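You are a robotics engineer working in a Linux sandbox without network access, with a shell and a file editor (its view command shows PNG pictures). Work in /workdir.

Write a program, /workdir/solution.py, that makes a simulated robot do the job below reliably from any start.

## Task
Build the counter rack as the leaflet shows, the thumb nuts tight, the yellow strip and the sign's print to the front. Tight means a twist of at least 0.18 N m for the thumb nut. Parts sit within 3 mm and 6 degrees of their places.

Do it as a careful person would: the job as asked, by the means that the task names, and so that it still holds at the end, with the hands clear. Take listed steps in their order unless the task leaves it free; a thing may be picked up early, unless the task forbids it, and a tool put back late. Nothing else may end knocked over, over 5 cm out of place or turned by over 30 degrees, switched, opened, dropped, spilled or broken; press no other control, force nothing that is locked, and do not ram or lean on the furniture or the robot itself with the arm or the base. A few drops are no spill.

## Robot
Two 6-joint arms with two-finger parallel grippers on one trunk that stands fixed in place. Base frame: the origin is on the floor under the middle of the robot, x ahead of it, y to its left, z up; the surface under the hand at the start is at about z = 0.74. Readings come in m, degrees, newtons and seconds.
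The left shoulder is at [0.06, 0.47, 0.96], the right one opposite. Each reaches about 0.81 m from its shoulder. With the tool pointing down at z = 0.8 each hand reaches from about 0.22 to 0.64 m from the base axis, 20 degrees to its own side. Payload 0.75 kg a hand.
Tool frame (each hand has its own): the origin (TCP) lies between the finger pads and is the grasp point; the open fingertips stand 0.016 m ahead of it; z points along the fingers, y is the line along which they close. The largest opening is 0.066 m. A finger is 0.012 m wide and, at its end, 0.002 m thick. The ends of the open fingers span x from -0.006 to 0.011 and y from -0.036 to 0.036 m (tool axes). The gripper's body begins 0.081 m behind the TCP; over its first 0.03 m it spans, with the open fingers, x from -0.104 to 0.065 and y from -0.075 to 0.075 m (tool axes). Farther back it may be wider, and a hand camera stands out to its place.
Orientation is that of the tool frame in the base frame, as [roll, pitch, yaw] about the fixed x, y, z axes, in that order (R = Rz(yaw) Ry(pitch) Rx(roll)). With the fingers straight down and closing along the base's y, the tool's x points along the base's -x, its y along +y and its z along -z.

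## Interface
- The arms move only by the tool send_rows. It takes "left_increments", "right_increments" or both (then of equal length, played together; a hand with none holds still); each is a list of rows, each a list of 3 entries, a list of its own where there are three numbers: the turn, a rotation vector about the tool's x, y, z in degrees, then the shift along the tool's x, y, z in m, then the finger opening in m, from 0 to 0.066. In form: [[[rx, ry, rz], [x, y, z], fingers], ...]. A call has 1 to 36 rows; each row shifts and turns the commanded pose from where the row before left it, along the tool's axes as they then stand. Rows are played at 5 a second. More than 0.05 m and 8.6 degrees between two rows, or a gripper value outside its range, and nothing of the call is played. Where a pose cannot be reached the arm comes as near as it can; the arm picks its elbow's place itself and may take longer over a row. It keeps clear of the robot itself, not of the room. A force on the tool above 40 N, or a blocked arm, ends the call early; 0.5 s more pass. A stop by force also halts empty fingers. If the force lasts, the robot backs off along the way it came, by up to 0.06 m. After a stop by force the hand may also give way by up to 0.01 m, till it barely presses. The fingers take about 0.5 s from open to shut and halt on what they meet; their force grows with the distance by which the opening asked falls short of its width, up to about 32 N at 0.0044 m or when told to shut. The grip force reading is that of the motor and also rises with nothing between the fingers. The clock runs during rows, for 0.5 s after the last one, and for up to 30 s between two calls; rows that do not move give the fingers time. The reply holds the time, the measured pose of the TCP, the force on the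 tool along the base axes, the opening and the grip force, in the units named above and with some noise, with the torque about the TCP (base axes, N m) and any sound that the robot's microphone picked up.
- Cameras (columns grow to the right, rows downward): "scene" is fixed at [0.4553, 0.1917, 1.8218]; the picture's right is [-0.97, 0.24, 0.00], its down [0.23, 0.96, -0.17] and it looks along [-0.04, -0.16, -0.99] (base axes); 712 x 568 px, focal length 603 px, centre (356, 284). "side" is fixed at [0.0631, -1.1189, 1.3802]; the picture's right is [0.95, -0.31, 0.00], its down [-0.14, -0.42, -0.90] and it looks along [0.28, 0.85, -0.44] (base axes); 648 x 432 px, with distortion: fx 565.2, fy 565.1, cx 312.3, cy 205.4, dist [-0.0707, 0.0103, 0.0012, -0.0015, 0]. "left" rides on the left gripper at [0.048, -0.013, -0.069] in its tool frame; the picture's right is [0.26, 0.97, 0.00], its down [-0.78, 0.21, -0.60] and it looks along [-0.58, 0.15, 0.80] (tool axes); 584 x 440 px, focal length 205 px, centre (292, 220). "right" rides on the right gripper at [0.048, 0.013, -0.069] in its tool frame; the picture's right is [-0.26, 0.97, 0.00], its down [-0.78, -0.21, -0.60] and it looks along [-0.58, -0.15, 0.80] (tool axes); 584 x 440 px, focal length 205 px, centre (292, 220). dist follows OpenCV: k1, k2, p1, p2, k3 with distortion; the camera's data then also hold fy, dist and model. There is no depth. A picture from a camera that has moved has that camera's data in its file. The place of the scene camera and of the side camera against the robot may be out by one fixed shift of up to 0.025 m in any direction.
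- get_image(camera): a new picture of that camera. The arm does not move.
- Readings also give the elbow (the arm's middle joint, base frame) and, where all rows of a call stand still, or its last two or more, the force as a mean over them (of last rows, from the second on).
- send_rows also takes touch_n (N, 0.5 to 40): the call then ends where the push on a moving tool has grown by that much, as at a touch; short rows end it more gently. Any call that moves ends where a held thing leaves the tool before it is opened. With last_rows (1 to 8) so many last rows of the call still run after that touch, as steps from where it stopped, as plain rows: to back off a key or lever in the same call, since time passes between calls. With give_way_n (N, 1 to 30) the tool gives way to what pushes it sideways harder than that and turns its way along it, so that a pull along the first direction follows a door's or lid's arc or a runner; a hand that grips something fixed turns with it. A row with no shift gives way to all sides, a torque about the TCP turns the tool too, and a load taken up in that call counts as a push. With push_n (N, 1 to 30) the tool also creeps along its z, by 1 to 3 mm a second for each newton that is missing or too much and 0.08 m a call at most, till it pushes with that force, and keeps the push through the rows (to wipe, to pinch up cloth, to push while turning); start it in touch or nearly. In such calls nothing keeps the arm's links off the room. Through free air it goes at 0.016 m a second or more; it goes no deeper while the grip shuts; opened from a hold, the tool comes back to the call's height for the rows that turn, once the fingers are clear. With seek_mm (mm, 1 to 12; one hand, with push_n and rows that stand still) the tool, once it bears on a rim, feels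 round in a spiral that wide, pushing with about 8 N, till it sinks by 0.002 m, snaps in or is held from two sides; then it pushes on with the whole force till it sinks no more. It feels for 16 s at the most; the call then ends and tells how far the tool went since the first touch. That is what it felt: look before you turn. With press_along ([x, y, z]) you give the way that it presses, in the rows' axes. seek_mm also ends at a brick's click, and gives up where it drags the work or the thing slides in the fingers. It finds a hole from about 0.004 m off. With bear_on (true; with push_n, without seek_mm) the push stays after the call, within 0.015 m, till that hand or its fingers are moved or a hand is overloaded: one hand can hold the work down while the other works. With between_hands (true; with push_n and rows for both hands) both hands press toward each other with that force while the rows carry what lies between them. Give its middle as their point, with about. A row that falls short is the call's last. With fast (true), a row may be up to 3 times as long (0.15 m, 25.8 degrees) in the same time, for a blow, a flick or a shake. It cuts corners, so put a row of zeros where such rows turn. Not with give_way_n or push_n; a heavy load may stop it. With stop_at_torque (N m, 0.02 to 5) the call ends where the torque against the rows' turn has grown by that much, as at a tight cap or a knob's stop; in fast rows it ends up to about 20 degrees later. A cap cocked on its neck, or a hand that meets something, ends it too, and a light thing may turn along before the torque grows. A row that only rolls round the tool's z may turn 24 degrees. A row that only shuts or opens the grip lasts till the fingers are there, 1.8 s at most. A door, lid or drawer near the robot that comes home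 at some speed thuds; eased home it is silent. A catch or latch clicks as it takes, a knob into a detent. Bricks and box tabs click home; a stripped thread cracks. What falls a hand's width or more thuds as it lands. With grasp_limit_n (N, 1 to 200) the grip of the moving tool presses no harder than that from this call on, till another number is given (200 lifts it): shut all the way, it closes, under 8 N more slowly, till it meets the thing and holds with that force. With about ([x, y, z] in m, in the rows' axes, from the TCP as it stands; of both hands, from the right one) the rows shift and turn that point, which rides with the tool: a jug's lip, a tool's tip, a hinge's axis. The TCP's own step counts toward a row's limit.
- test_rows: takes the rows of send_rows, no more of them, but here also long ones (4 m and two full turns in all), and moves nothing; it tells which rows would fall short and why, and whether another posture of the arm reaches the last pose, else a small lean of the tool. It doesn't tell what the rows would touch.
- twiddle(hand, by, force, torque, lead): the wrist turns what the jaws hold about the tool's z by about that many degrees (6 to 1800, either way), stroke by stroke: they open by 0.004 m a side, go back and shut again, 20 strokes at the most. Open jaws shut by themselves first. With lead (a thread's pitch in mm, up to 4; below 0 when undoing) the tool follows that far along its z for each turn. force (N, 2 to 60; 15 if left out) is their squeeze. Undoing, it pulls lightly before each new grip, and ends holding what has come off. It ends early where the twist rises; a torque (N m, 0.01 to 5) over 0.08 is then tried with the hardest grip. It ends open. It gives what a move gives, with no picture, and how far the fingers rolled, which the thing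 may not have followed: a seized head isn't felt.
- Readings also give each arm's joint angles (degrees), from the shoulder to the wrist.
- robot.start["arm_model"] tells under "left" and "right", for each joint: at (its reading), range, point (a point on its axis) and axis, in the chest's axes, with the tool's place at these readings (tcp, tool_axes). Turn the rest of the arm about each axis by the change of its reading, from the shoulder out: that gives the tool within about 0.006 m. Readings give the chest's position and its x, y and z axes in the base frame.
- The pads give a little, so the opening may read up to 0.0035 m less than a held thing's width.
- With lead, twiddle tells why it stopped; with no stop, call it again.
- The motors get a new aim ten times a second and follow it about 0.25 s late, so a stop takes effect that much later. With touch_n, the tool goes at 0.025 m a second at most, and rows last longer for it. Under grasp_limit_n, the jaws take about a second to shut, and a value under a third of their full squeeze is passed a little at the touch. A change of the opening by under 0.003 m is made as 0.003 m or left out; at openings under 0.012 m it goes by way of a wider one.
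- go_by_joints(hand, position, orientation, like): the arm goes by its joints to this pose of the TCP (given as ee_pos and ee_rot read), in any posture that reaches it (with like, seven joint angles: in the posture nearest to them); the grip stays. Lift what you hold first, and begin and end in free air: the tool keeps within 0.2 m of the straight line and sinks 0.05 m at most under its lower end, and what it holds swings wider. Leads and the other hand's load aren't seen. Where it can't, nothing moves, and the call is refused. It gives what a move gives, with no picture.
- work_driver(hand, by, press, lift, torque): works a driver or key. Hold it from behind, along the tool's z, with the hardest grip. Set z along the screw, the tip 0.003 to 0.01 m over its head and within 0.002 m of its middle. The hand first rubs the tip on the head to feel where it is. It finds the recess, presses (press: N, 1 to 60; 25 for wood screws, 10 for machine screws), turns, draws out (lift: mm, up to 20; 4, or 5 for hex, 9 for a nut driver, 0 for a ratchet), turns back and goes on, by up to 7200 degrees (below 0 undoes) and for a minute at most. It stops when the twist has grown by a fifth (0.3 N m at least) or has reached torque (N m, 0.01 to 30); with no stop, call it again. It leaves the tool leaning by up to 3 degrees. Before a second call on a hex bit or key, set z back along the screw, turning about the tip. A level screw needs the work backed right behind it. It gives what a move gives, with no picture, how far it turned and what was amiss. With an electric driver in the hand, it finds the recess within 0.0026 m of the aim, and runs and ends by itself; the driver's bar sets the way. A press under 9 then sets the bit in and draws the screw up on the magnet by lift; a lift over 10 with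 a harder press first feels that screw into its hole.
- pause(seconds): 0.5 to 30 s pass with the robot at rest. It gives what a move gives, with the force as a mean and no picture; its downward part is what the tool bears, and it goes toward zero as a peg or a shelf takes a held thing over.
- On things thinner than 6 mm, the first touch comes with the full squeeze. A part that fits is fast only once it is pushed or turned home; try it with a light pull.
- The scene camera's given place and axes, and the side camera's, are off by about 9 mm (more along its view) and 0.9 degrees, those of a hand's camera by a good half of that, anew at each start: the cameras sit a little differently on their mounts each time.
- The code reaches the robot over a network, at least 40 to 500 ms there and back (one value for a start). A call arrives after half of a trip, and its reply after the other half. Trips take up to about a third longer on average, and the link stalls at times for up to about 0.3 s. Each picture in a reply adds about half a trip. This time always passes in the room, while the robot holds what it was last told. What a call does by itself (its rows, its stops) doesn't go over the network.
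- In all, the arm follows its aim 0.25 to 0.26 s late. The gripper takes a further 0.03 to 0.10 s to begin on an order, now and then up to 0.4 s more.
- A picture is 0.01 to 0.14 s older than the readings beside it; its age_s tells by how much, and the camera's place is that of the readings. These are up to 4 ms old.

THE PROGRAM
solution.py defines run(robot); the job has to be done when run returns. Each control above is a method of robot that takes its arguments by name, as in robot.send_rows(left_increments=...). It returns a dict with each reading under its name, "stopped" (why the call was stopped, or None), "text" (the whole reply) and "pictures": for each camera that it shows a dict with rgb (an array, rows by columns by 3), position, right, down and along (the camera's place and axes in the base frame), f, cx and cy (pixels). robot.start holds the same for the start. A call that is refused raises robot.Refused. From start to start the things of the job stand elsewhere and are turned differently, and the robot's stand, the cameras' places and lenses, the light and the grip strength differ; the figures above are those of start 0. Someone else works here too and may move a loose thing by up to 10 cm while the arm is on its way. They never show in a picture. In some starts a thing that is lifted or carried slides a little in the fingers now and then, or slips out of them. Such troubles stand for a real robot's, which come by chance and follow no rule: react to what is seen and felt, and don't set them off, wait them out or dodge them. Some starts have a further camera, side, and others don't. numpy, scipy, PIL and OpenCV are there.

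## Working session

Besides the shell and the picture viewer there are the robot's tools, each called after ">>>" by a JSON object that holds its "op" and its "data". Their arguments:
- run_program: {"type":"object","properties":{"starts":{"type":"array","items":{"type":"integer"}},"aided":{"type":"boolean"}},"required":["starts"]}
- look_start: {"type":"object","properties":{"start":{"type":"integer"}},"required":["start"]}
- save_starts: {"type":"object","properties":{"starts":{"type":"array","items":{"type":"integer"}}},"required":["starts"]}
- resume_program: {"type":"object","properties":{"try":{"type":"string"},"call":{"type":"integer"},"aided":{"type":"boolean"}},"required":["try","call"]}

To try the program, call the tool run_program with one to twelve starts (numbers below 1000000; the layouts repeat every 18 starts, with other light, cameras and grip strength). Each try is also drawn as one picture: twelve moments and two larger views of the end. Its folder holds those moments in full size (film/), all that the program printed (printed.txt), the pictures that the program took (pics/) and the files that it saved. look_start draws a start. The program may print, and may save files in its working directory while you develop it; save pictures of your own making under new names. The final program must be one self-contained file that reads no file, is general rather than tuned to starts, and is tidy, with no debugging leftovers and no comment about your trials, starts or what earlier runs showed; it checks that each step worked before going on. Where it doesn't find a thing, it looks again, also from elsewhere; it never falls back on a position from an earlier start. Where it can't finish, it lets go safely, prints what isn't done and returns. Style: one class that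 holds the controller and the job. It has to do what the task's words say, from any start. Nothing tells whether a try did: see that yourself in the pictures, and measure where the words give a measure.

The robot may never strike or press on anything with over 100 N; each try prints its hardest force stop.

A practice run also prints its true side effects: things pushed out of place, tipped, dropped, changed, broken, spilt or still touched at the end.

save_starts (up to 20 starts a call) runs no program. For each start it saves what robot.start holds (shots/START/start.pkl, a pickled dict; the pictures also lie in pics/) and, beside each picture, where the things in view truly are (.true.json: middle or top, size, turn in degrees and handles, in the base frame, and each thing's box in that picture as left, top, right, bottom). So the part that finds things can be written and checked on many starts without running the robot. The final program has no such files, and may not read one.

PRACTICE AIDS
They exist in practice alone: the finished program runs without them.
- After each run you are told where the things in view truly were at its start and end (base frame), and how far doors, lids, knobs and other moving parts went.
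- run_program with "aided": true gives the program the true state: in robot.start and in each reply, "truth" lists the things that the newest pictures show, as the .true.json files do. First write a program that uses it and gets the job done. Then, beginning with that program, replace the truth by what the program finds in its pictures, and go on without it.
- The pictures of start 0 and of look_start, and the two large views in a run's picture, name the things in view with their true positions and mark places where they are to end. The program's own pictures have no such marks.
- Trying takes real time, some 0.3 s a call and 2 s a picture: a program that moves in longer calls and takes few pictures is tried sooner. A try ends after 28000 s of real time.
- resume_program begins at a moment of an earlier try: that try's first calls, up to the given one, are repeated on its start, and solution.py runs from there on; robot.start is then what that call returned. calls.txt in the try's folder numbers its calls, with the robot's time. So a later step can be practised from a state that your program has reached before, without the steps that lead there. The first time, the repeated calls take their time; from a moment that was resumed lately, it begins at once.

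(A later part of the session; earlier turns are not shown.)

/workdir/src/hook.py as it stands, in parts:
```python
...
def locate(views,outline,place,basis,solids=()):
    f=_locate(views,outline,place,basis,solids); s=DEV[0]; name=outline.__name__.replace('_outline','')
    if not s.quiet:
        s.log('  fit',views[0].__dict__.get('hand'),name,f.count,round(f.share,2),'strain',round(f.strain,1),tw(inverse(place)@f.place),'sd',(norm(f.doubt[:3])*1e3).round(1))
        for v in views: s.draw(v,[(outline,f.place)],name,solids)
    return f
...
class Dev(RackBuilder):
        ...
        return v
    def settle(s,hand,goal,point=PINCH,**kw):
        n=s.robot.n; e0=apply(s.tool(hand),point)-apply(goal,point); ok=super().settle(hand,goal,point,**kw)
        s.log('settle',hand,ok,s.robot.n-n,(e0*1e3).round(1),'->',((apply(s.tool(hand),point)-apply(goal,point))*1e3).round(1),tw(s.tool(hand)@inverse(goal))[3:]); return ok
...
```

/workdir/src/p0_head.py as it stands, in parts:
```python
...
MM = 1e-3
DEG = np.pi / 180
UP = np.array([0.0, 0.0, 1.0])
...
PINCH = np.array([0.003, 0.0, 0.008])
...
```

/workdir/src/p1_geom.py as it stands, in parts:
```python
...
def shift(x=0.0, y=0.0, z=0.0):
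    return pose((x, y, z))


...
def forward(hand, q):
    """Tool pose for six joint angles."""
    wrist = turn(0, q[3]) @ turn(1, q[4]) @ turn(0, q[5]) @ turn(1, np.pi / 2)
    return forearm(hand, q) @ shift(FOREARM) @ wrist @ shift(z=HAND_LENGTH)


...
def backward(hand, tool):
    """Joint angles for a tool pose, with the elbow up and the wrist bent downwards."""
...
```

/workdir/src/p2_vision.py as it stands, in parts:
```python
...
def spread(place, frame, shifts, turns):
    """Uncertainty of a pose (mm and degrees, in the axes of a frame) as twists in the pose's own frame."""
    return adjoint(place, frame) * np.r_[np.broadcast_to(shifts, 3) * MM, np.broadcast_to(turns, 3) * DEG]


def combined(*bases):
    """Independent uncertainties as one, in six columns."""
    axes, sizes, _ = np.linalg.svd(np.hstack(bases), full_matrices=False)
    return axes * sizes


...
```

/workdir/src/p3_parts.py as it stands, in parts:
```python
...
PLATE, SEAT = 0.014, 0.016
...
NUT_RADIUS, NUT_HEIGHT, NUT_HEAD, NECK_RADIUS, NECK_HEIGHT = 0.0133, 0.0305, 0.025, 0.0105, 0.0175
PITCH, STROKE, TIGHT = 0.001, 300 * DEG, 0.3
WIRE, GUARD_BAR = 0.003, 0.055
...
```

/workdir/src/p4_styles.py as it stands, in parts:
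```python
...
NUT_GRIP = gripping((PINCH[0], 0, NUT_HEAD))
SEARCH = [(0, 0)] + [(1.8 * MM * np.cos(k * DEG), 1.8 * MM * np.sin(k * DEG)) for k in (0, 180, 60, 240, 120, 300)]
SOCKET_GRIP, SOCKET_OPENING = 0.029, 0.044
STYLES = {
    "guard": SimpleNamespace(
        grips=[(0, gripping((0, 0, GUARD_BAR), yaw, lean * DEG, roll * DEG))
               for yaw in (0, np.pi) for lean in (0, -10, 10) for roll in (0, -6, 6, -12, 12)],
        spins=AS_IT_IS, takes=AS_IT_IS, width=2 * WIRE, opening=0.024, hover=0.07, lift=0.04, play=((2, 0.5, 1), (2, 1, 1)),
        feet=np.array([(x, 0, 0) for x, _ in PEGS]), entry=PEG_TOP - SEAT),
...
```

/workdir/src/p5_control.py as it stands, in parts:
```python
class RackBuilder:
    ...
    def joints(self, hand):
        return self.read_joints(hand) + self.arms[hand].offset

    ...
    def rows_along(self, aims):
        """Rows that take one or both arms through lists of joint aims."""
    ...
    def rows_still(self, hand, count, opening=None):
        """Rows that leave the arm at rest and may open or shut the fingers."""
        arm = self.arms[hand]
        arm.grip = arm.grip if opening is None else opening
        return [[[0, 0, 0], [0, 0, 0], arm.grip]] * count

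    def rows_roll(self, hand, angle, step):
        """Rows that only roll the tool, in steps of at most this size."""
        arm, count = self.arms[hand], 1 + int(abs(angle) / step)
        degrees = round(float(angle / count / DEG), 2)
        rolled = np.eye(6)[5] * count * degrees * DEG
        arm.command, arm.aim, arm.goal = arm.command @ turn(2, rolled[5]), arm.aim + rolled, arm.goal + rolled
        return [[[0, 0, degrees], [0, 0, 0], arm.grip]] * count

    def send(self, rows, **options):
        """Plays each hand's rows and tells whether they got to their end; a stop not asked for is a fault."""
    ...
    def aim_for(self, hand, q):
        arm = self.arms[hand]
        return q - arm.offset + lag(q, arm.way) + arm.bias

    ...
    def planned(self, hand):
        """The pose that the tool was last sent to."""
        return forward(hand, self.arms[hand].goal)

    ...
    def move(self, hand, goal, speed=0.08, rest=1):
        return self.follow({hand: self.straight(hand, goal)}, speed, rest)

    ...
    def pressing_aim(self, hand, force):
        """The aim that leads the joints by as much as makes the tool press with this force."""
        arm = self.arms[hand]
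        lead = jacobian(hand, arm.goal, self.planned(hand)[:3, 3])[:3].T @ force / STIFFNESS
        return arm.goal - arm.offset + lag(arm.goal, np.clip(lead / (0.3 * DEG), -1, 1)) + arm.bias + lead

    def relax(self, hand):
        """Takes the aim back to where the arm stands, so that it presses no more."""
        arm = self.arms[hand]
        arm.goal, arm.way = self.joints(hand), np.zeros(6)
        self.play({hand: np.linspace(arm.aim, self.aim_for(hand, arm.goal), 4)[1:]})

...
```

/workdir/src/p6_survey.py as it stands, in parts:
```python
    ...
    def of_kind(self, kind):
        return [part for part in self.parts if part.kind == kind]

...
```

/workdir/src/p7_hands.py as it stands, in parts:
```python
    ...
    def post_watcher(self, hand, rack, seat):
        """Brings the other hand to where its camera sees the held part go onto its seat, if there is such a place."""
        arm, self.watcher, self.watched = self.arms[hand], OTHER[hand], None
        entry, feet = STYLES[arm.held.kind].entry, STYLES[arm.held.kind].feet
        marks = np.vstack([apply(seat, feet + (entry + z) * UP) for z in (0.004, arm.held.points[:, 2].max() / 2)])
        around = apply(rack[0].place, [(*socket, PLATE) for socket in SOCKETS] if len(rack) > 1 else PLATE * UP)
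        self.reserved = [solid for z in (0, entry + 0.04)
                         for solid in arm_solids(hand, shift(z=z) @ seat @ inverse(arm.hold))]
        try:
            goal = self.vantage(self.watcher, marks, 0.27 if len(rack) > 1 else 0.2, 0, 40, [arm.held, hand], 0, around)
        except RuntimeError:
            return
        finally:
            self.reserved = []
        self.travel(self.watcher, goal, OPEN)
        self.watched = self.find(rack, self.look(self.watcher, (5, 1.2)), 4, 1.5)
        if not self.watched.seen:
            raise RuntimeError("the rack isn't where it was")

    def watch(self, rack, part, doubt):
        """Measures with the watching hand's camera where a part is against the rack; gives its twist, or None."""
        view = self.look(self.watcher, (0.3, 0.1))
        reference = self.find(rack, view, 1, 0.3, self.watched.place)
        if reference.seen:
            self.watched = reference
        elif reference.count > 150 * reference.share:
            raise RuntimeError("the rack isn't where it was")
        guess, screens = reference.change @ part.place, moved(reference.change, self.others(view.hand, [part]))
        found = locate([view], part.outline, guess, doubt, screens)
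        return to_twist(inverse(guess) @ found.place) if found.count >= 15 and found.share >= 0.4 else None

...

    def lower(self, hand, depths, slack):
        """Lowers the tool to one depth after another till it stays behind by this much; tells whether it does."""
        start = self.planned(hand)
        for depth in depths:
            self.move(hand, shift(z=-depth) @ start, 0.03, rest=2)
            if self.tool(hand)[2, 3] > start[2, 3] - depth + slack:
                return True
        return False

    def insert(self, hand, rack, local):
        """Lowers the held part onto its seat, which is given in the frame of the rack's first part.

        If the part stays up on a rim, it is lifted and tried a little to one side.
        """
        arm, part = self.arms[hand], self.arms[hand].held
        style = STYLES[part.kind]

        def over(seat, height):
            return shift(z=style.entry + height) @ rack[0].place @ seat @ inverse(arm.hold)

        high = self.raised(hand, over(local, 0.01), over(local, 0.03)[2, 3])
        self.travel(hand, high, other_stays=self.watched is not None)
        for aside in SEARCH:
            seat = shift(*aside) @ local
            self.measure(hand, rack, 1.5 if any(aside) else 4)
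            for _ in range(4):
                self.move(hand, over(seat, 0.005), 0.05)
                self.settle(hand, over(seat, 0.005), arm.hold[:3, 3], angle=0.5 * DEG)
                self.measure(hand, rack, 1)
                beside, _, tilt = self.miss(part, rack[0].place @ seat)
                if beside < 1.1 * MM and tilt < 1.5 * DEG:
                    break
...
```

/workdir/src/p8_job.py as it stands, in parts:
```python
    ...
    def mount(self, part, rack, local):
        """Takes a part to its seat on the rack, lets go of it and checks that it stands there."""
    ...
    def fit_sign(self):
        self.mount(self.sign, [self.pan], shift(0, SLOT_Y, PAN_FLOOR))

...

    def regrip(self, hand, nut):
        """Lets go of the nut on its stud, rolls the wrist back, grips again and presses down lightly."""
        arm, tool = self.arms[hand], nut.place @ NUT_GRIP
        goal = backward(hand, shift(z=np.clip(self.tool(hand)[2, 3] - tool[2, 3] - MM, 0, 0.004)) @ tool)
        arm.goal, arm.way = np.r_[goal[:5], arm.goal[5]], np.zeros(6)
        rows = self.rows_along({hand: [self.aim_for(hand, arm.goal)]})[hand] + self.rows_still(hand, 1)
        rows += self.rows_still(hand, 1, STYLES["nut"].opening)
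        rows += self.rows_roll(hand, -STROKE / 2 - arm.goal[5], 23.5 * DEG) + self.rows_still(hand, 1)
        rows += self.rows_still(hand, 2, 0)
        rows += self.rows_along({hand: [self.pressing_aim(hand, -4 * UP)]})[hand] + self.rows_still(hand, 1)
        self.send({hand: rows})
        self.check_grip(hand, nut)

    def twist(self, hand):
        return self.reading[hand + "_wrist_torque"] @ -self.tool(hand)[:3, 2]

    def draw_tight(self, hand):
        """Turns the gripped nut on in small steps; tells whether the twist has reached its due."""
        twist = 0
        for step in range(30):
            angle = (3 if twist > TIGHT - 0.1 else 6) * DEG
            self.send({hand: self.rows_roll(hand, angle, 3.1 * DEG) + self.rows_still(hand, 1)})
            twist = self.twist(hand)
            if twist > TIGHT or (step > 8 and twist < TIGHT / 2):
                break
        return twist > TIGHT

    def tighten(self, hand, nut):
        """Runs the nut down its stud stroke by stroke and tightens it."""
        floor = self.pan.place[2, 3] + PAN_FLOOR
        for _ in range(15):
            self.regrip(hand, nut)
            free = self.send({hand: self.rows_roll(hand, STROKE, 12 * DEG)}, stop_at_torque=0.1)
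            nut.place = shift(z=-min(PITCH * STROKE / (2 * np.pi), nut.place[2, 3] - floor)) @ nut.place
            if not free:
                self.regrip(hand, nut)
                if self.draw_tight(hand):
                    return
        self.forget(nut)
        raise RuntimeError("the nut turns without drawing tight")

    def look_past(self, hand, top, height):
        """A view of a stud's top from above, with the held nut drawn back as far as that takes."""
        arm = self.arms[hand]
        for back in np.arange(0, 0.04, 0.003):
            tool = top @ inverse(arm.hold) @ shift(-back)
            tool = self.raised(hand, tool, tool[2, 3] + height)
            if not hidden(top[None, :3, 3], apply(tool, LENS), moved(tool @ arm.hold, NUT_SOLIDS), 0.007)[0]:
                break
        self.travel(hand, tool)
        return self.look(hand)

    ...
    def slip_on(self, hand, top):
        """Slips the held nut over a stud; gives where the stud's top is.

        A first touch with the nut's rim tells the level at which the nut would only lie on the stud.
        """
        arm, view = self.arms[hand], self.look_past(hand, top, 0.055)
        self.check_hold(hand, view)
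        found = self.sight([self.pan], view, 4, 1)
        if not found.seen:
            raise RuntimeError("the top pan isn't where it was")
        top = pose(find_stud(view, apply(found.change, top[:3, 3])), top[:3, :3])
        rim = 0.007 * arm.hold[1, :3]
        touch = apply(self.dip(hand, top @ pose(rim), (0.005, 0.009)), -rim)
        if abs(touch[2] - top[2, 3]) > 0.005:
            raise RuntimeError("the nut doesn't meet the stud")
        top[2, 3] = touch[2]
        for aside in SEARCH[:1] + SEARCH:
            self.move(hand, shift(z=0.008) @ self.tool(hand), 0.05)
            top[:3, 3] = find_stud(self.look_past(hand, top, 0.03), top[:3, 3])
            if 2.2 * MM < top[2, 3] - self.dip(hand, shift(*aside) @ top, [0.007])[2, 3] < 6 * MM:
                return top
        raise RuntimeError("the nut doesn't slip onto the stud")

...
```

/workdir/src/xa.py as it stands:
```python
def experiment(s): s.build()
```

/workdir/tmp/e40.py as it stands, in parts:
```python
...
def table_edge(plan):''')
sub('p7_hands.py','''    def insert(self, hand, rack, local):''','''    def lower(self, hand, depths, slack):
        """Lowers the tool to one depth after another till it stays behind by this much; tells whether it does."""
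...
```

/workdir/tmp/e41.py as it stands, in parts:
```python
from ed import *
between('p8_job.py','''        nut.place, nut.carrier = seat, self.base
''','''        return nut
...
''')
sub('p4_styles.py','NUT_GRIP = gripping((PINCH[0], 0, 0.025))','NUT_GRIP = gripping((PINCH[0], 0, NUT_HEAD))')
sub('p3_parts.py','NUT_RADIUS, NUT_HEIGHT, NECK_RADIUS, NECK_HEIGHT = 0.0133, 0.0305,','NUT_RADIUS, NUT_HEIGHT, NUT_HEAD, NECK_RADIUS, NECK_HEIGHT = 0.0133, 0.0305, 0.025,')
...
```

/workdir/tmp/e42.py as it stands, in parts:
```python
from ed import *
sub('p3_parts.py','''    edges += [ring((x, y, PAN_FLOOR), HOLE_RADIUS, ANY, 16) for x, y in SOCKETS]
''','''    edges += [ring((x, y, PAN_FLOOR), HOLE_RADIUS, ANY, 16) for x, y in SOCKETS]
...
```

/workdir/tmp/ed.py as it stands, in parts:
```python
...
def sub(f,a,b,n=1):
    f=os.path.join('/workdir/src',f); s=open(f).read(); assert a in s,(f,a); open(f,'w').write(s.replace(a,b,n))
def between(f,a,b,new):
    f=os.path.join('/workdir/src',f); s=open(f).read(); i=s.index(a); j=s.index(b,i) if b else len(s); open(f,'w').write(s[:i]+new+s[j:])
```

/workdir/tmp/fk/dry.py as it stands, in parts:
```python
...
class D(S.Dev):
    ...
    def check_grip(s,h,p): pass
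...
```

```bash
cd /workdir/tmp; cat ed.py; cat t22.py | head -40; cat fk/all.sh; cat fk/dry.py; cat ../runs/028_start14/printed.txt | tail -30 | cut -c1-250
```

```text
import os
def sub(f,a,b,n=1):
    f=os.path.join('/workdir/src',f); s=open(f).read(); assert a in s,(f,a); open(f,'w').write(s.replace(a,b,n))
def between(f,a,b,new):
    f=os.path.join('/workdir/src',f); s=open(f).read(); i=s.index(a); j=s.index(b,i) if b else len(s); open(f,'w').write(s[:i]+new+s[j:])
import sys; sys.path.insert(0,'/workdir/src')
from lib import *
V=[v for v in load_views('028_start14') if v.n>443]
def tr(v):
    T={t['name']:t for t in v.truth}; 
    if 'price sign' not in T or 'top pan' not in T: return None
    B=T['top pan']; M=shift(*B['centre'][:2],0.881)@turn(2,B['yaw']*DEG); return (apply(inverse(M),T['price sign']['centre'])*1e3).round(1)
for v in V:
    if v.hand!='right' or not v.hold['left']: continue
    P=[make_part(k,p) for k,p in v.parts]; pan=[p for p in P if p.kind=='pan'][0]; sign=[p for p in P if p.kind=='sign'][0]
    so=arm_solids('left',v.tools['left'])+solids_of([p for p in P if p.kind in('nut','sign')])
    if v.n==444: ref=pan.place
    f=locate([v],pan_outline,ref,combined(spread(ref,ref,(4,4,1.5),(.2,.2,1.5)),spread(ref,v.camera,5,1.2)) if v.n==444 else spread(ref,ref,1,.3),so); ref=f.place
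    if v.n==444: continue
    g=ref@inverse(pan.place)@sign.place; out=[]
    so=moved(ref@inverse(pan.place),arm_solids('left',v.tools['left'])+solids_of(without(P,[sign])))
    for sc in (1,4):
        h=locate([v],sign_outline,g,sc*spread(g,g,(.8,.6,1.2),.6),so); c=apply(inverse(ref)@h.place,(0,0,.0375))*1e3
        out.append((h.count,round(h.share,2),round(h.strain,1),c.round(1).tolist(),tw(inverse(ref)@h.place)[3].round(1)))
    print(v.n,f.count,out,tr(v))
cd /workdir/tmp/fk; (python3 dry.py 0 1 2 3 4 5 6 7 8 > a.txt 2>&1 & python3 dry.py 9 10 11 12 13 14 15 16 17 > b.txt 2>&1; wait); cat a.txt b.txt | grep -v tightened | paste -s | sed 's/==/\n/g' | cut -c1-200; grep -H -E "FAULT" */log.txt | cut -c1-220
# logic-only dry run: perfect motion and an oracle for vision
import sys,time,os,glob,json; sys.path[:0]=['/workdir','/workdir/src']
import numpy as np, solution as S, fake, lib
from types import SimpleNamespace as NS
S.lag=lambda q,w:np.zeros(6); S.Dev.draw=lambda *a:None; S.Dev.dump=lambda s:None; S.Dev.checkpoint=lambda s,n:None
def loc(v,o,p,b,so=()):
    flip=o.__name__[:3] in('bas','pan','sig') and getattr(loc,'last',None) is not None and loc.v is v[0] and loc.o==o.__name__ and (loc.last[:3,0]@p[:3,0])<0
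    loc.last,loc.v,loc.o=p,v[0],o.__name__
    return NS(place=p,share=1,count=100,merit=100-flip,strain=0,doubt=S.spread(p,p,.2,.1),information=np.eye(6))
S.locate=loc; S.find_stud=lambda v,n:n
class D(S.Dev):
    def get_bearings(s):
        for h in S.HANDS: s.park(h)
        P,s.table_edge=lib.layout(s.n0); s.scene_fix=np.eye(4); s.table_spots=S.table_spots(S.make_plan(s.overhead(),.74))
        for k in('base','pan','post board','sign board','leaflet'):
            p=s.of_kind(k)[0]; s.shift_parts(s.with_load(p),[q for q in P if q.kind==k][0].place@S.inverse(p.place))
        T={tuple(t['centre']):t for f in glob.glob(f'/workdir/shots/{s.n0}/pics/*.true.json') for t in json.load(open(f))['things'] if t['name']=='thumb nut'}
        for t in T.values(): s.parts.append(S.make_part('nut',S.pose(t['centre'])@S.turn(2,(90 if t['tilt']==106 else 0)*S.DEG)@S.turn(1,t['tilt']*S.DEG)@S.shift(z=-.01525)))
    def examine_nut(s,nut):
        if not nut.examined: s.close_look(nut,.15,8); s.close_look(nut,.15,40,50); nut.examined=True
    def opening(s,h): return s.arms[h].grip or .02
    def check_grip(s,h,p): pass
    def twist(s,h): return .35
    def survey(s): pass
    def dip(s,h,top,d): S.RackBuilder.dip(s,h,top,[0.002]); return S.shift(z=-.0035*(len(d)==1))@top
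    max_faults=0
class F(fake.Fake):
    k=0
    def send_rows(s,**kw):
        r=super().send_rows(**kw)
        if 'stop_at_torque' in kw:
            s.k+=1
            if s.k%8==0: r['stopped']='torque'
        s.t=getattr(s,'t',0)+.9+.2*len(kw.get('left_increments') or kw['right_increments']); r['t']=round(s.t); return r
for n in map(int,sys.argv[1:]):
    os.makedirs(str(n),exist_ok=True); os.chdir(str(n)); open('log.txt','w').close()
    d=D(F(n)); d.n0=n; t=time.process_time(); print('== layout',n)
    try: d.build()
    except KeyboardInterrupt: pass
    print('calls',d.robot.n,'t',d.robot.t,'cpu',round(time.process_time()-t)); os.chdir('..')
nut 3: the fingers don't hold the nut
The rack is built.
real 2414 cpu 54 calls 549
```

```bash
cd /workdir/tmp; cat > e50.py <<'EOF'
from ed import *
# lower
between('p7_hands.py','    def lower(','    def insert(','''    def lower(self, hand, depths, slack):
        """Lowers the tool to one depth after another till it stays behind by this much; tells whether it does."""
        start = self.planned(hand)
        high = self.tool(hand)[2, 3] - start[2, 3]
        for depth in depths:
            self.move(hand, shift(z=-depth - high) @ start, 0.03, rest=2)
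            if self.tool(hand)[2, 3] > start[2, 3] - depth + slack:
                return True
        return False

''')
sub('p8_job.py','self.look_past(hand, top, 0.055)','self.look_past(hand, top)')
sub('p8_job.py','self.look_past(hand, top, 0.03)','self.look_past(hand, top)')
sub('p8_job.py','def look_past(self, hand, top, height):','def look_past(self, hand, top):')
sub('p8_job.py','tool[2, 3] + height)\n            if not hidden','tool[2, 3] + 0.058)\n            if not hidden')
between('p8_job.py','    def regrip(','    def twist(','''    def regrip(self, hand, nut):
        """Lets go of the nut on its stud, rolls the wrist back, grips again and presses down lightly."""
        arm = self.arms[hand]
        arm.goal, arm.way, arm.bias = self.joints(hand), np.zeros(6), np.zeros(6)
        rows = self.rows_along({hand: [self.aim_for(hand, arm.goal)]})[hand] + self.rows_still(hand, 1)
        rows += self.rows_still(hand, 1, STYLES["nut"].opening)
        self.send({hand: rows + self.rows_roll(hand, -STROKE / 2 - arm.goal[5], 23.5 * DEG) + self.rows_still(hand, 1)})
        tool = forward(hand, np.r_[backward(hand, nut.place @ NUT_GRIP)[:5], -STROKE / 2])
        self.settle(hand, tool, PINCH * UP, 1.8 * MM, 1.5 * DEG)
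        rows = self.rows_still(hand, 2, 0) + self.rows_along({hand: [self.pressing_aim(hand, -4 * UP)]})[hand]
        self.send({hand: rows + self.rows_still(hand, 1)})
        self.check_grip(hand, nut)

''')
between('p8_job.py','    def draw_tight(','    def tighten(','''    def draw_tight(self, hand):
        """Turns the gripped nut on in small steps; tells whether the twist has reached its due.

        Fingers that begin to slide show as a twist that rises no more, which will do if it is high enough.
        """
        twists = [0.0]
        for step in range(26):
            angle = (5 if twists[-1] > TIGHT else 8) * DEG
            self.send({hand: self.rows_roll(hand, angle, 4.1 * DEG) + self.rows_still(hand, 1)})
            twists.append(self.twist(hand))
            if np.mean(twists[-2:]) > TIGHT + 0.08 or (step > 8 and np.mean(twists[-6:]) > TIGHT):
                return True
            if step > 8 and max(twists[-3:]) < TIGHT / 2:
                break
        return False

''')
sub('p3_parts.py','300 * DEG, 0.3','300 * DEG, 0.29')
# watcher: second try
sub('p7_hands.py','''        found = locate([view], part.outline, guess, doubt, screens)
''','''        found, wider = (locate([view], part.outline, guess, basis, screens)
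                        for basis in (doubt, combined(doubt, spread(guess, guess, (3, 3, 1), 0))))
        found = wider if wider.share > found.share + 0.08 else found
''')
# search patterns
sub('p4_styles.py','SOCKET_GRIP, SOCKET_OPENING','SLOT_SEARCH = [(0, y * MM) for y in (0, 1.5, -1.5, 3, -3, 4.5, -4.5)]\nSOCKET_GRIP, SOCKET_OPENING')
sub('p7_hands.py','for aside in SEARCH:\n            seat','for aside in SLOT_SEARCH if part is self.sign else SEARCH:\n            seat')
sub('p7_hands.py','over(local, 0.03)[2, 3])','over(local, 0.05 if part is self.sign else 0.03)[2, 3])')
sub('p7_hands.py','''if len(rack) > 1 else PLATE * UP)''','''if arm.held is self.pan else PLATE * UP)''')
sub('p7_hands.py','0.27 if len(rack) > 1 else 0.2','0.27 if arm.held is self.pan else 0.2')
sub('p8_job.py','self.mount(self.sign, [self.pan], ','self.mount(self.sign, [self.pan] + self.of_kind("nut"), ')
EOF
python3 e50.py; cd ../src; ./mk.sh xa.py; cd ../tmp/fk; python3 dry.py 2 14; grep -c . 2/log.txt
```

```text
built
== layout 2
79Traceback (most recent call last):
  File "/workdir/tmp/fk/dry.py", line 38, in <module>
    try: d.build()
         ~~~~~~~^^
  File "/workdir/solution.py", line 2105, in build
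    undone = list(dropwhile(lambda step: self.attempt(*step), self.steps()))
  File "/workdir/solution.py", line 2105, in <lambda>
    undone = list(dropwhile(lambda step: self.attempt(*step), self.steps()))
                                         ~~~~~~~~~~~~^^^^^^^
  File "/workdir/solution.py", line 2209, in attempt
    ok=super().attempt(name,wrapped); s.checkpoint(name.replace(' ','')); s.dump(); return ok
  File "/workdir/solution.py", line 2084, in attempt
    step()
    ~~~~^^
  File "/workdir/solution.py", line 2207, in wrapped
    try: step()
         ~~~~^^
  File "/workdir/solution.py", line 2059, in fit_nut
    self.tighten(hand, nut)
    ~~~~~~~~~~~~^^^^^^^^^^^
  File "/workdir/solution.py", line 1973, in tighten
    self.regrip(hand, nut)
    ~~~~~~~~~~~^^^^^^^^^^^
  File "/workdir/solution.py", line 2197, in regrip
    s.log('  regrip z',(s.tool(hand)[:3,3]-nut.place[:3,3]).round(4),'F',s.reading[hand+'_wrist_force'],'T',s.reading[hand+'_wrist_torque'][2],s.true_rel(nut)); super().regrip(hand,nut)
                                                                                                                                                                 ~~~~~~~~~~~~~~^^^^^^^^^^
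  File "/workdir/solution.py", line 1945, in regrip
    self.settle(hand, tool, PINCH * UP, 1.8 * MM, 1.5 * DEG)
    ~~~~~~~~~~~^^^^^^^^^^^^^^^^^^^^^^^^^^^^^^^^^^^^^^^^^^^^^
TypeError: Dev.settle() takes from 3 to 4 positional arguments but 6 were given
```

```bash
cd /workdir/tmp; cat > e51.py <<'EOF'
from ed import *
sub('p8_job.py','arm.goal, arm.way, arm.bias = self.joints(hand), np.zeros(6), np.zeros(6)\n        rows = self.rows_along','arm.goal, arm.way = self.joints(hand), np.zeros(6)\n        rows = self.rows_along')
sub('hook.py','def settle(s,hand,goal,point=PINCH,**kw):','def settle(s,hand,goal,point=PINCH,*a,**kw):')
sub('hook.py','super().settle(hand,goal,point,**kw)','super().settle(hand,goal,point,*a,**kw)')
EOF
python3 e51.py; sed -i 's/def twist(s,h): return .35/def twist(s,h): return .39/' fk/dry.py; cd ../src; ./mk.sh xa.py; cd ../tmp/fk; bash all.sh
```

```text
built

 layout 0	The rack is built.	calls 604 t 1276 cpu 30	
 layout 1	The rack is built.	calls 552 t 1167 cpu 20	
 layout 2	The rack is built.	calls 571 t 1219 cpu 24	
 layout 3	The rack is built.	calls 550 t 1162 cpu 15	
 layout 4	The rack is built.	calls 553 t 1181 cpu 22	
 layout 5	The rack is built.	calls 550 t 1156 cpu 17	
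 layout 6	The rack is built.	calls 550 t 1158 cpu 18	
 layout 7	The rack is built.	calls 550 t 1158 cpu 15	
 layout 8	The rack is built.	calls 571 t 1229 cpu 18	
 layout 9	The rack is built.	calls 555 t 1189 cpu 19	
 layout 10	The rack is built.	calls 551 t 1167 cpu 18	
 layout 11	The rack is built.	calls 587 t 1234 cpu 36	
 layout 12	The rack is built.	calls 551 t 1162 cpu 17	
 layout 13	The rack is built.	calls 569 t 1197 cpu 17	
 layout 14	The rack is built.	calls 549 t 1171 cpu 18	
 layout 15	The rack is built.	calls 551 t 1161 cpu 17	
 layout 16	The rack is built.	calls 551 t 1164 cpu 16	
 layout 17	The rack is built.	calls 550 t 1163 cpu 18
```

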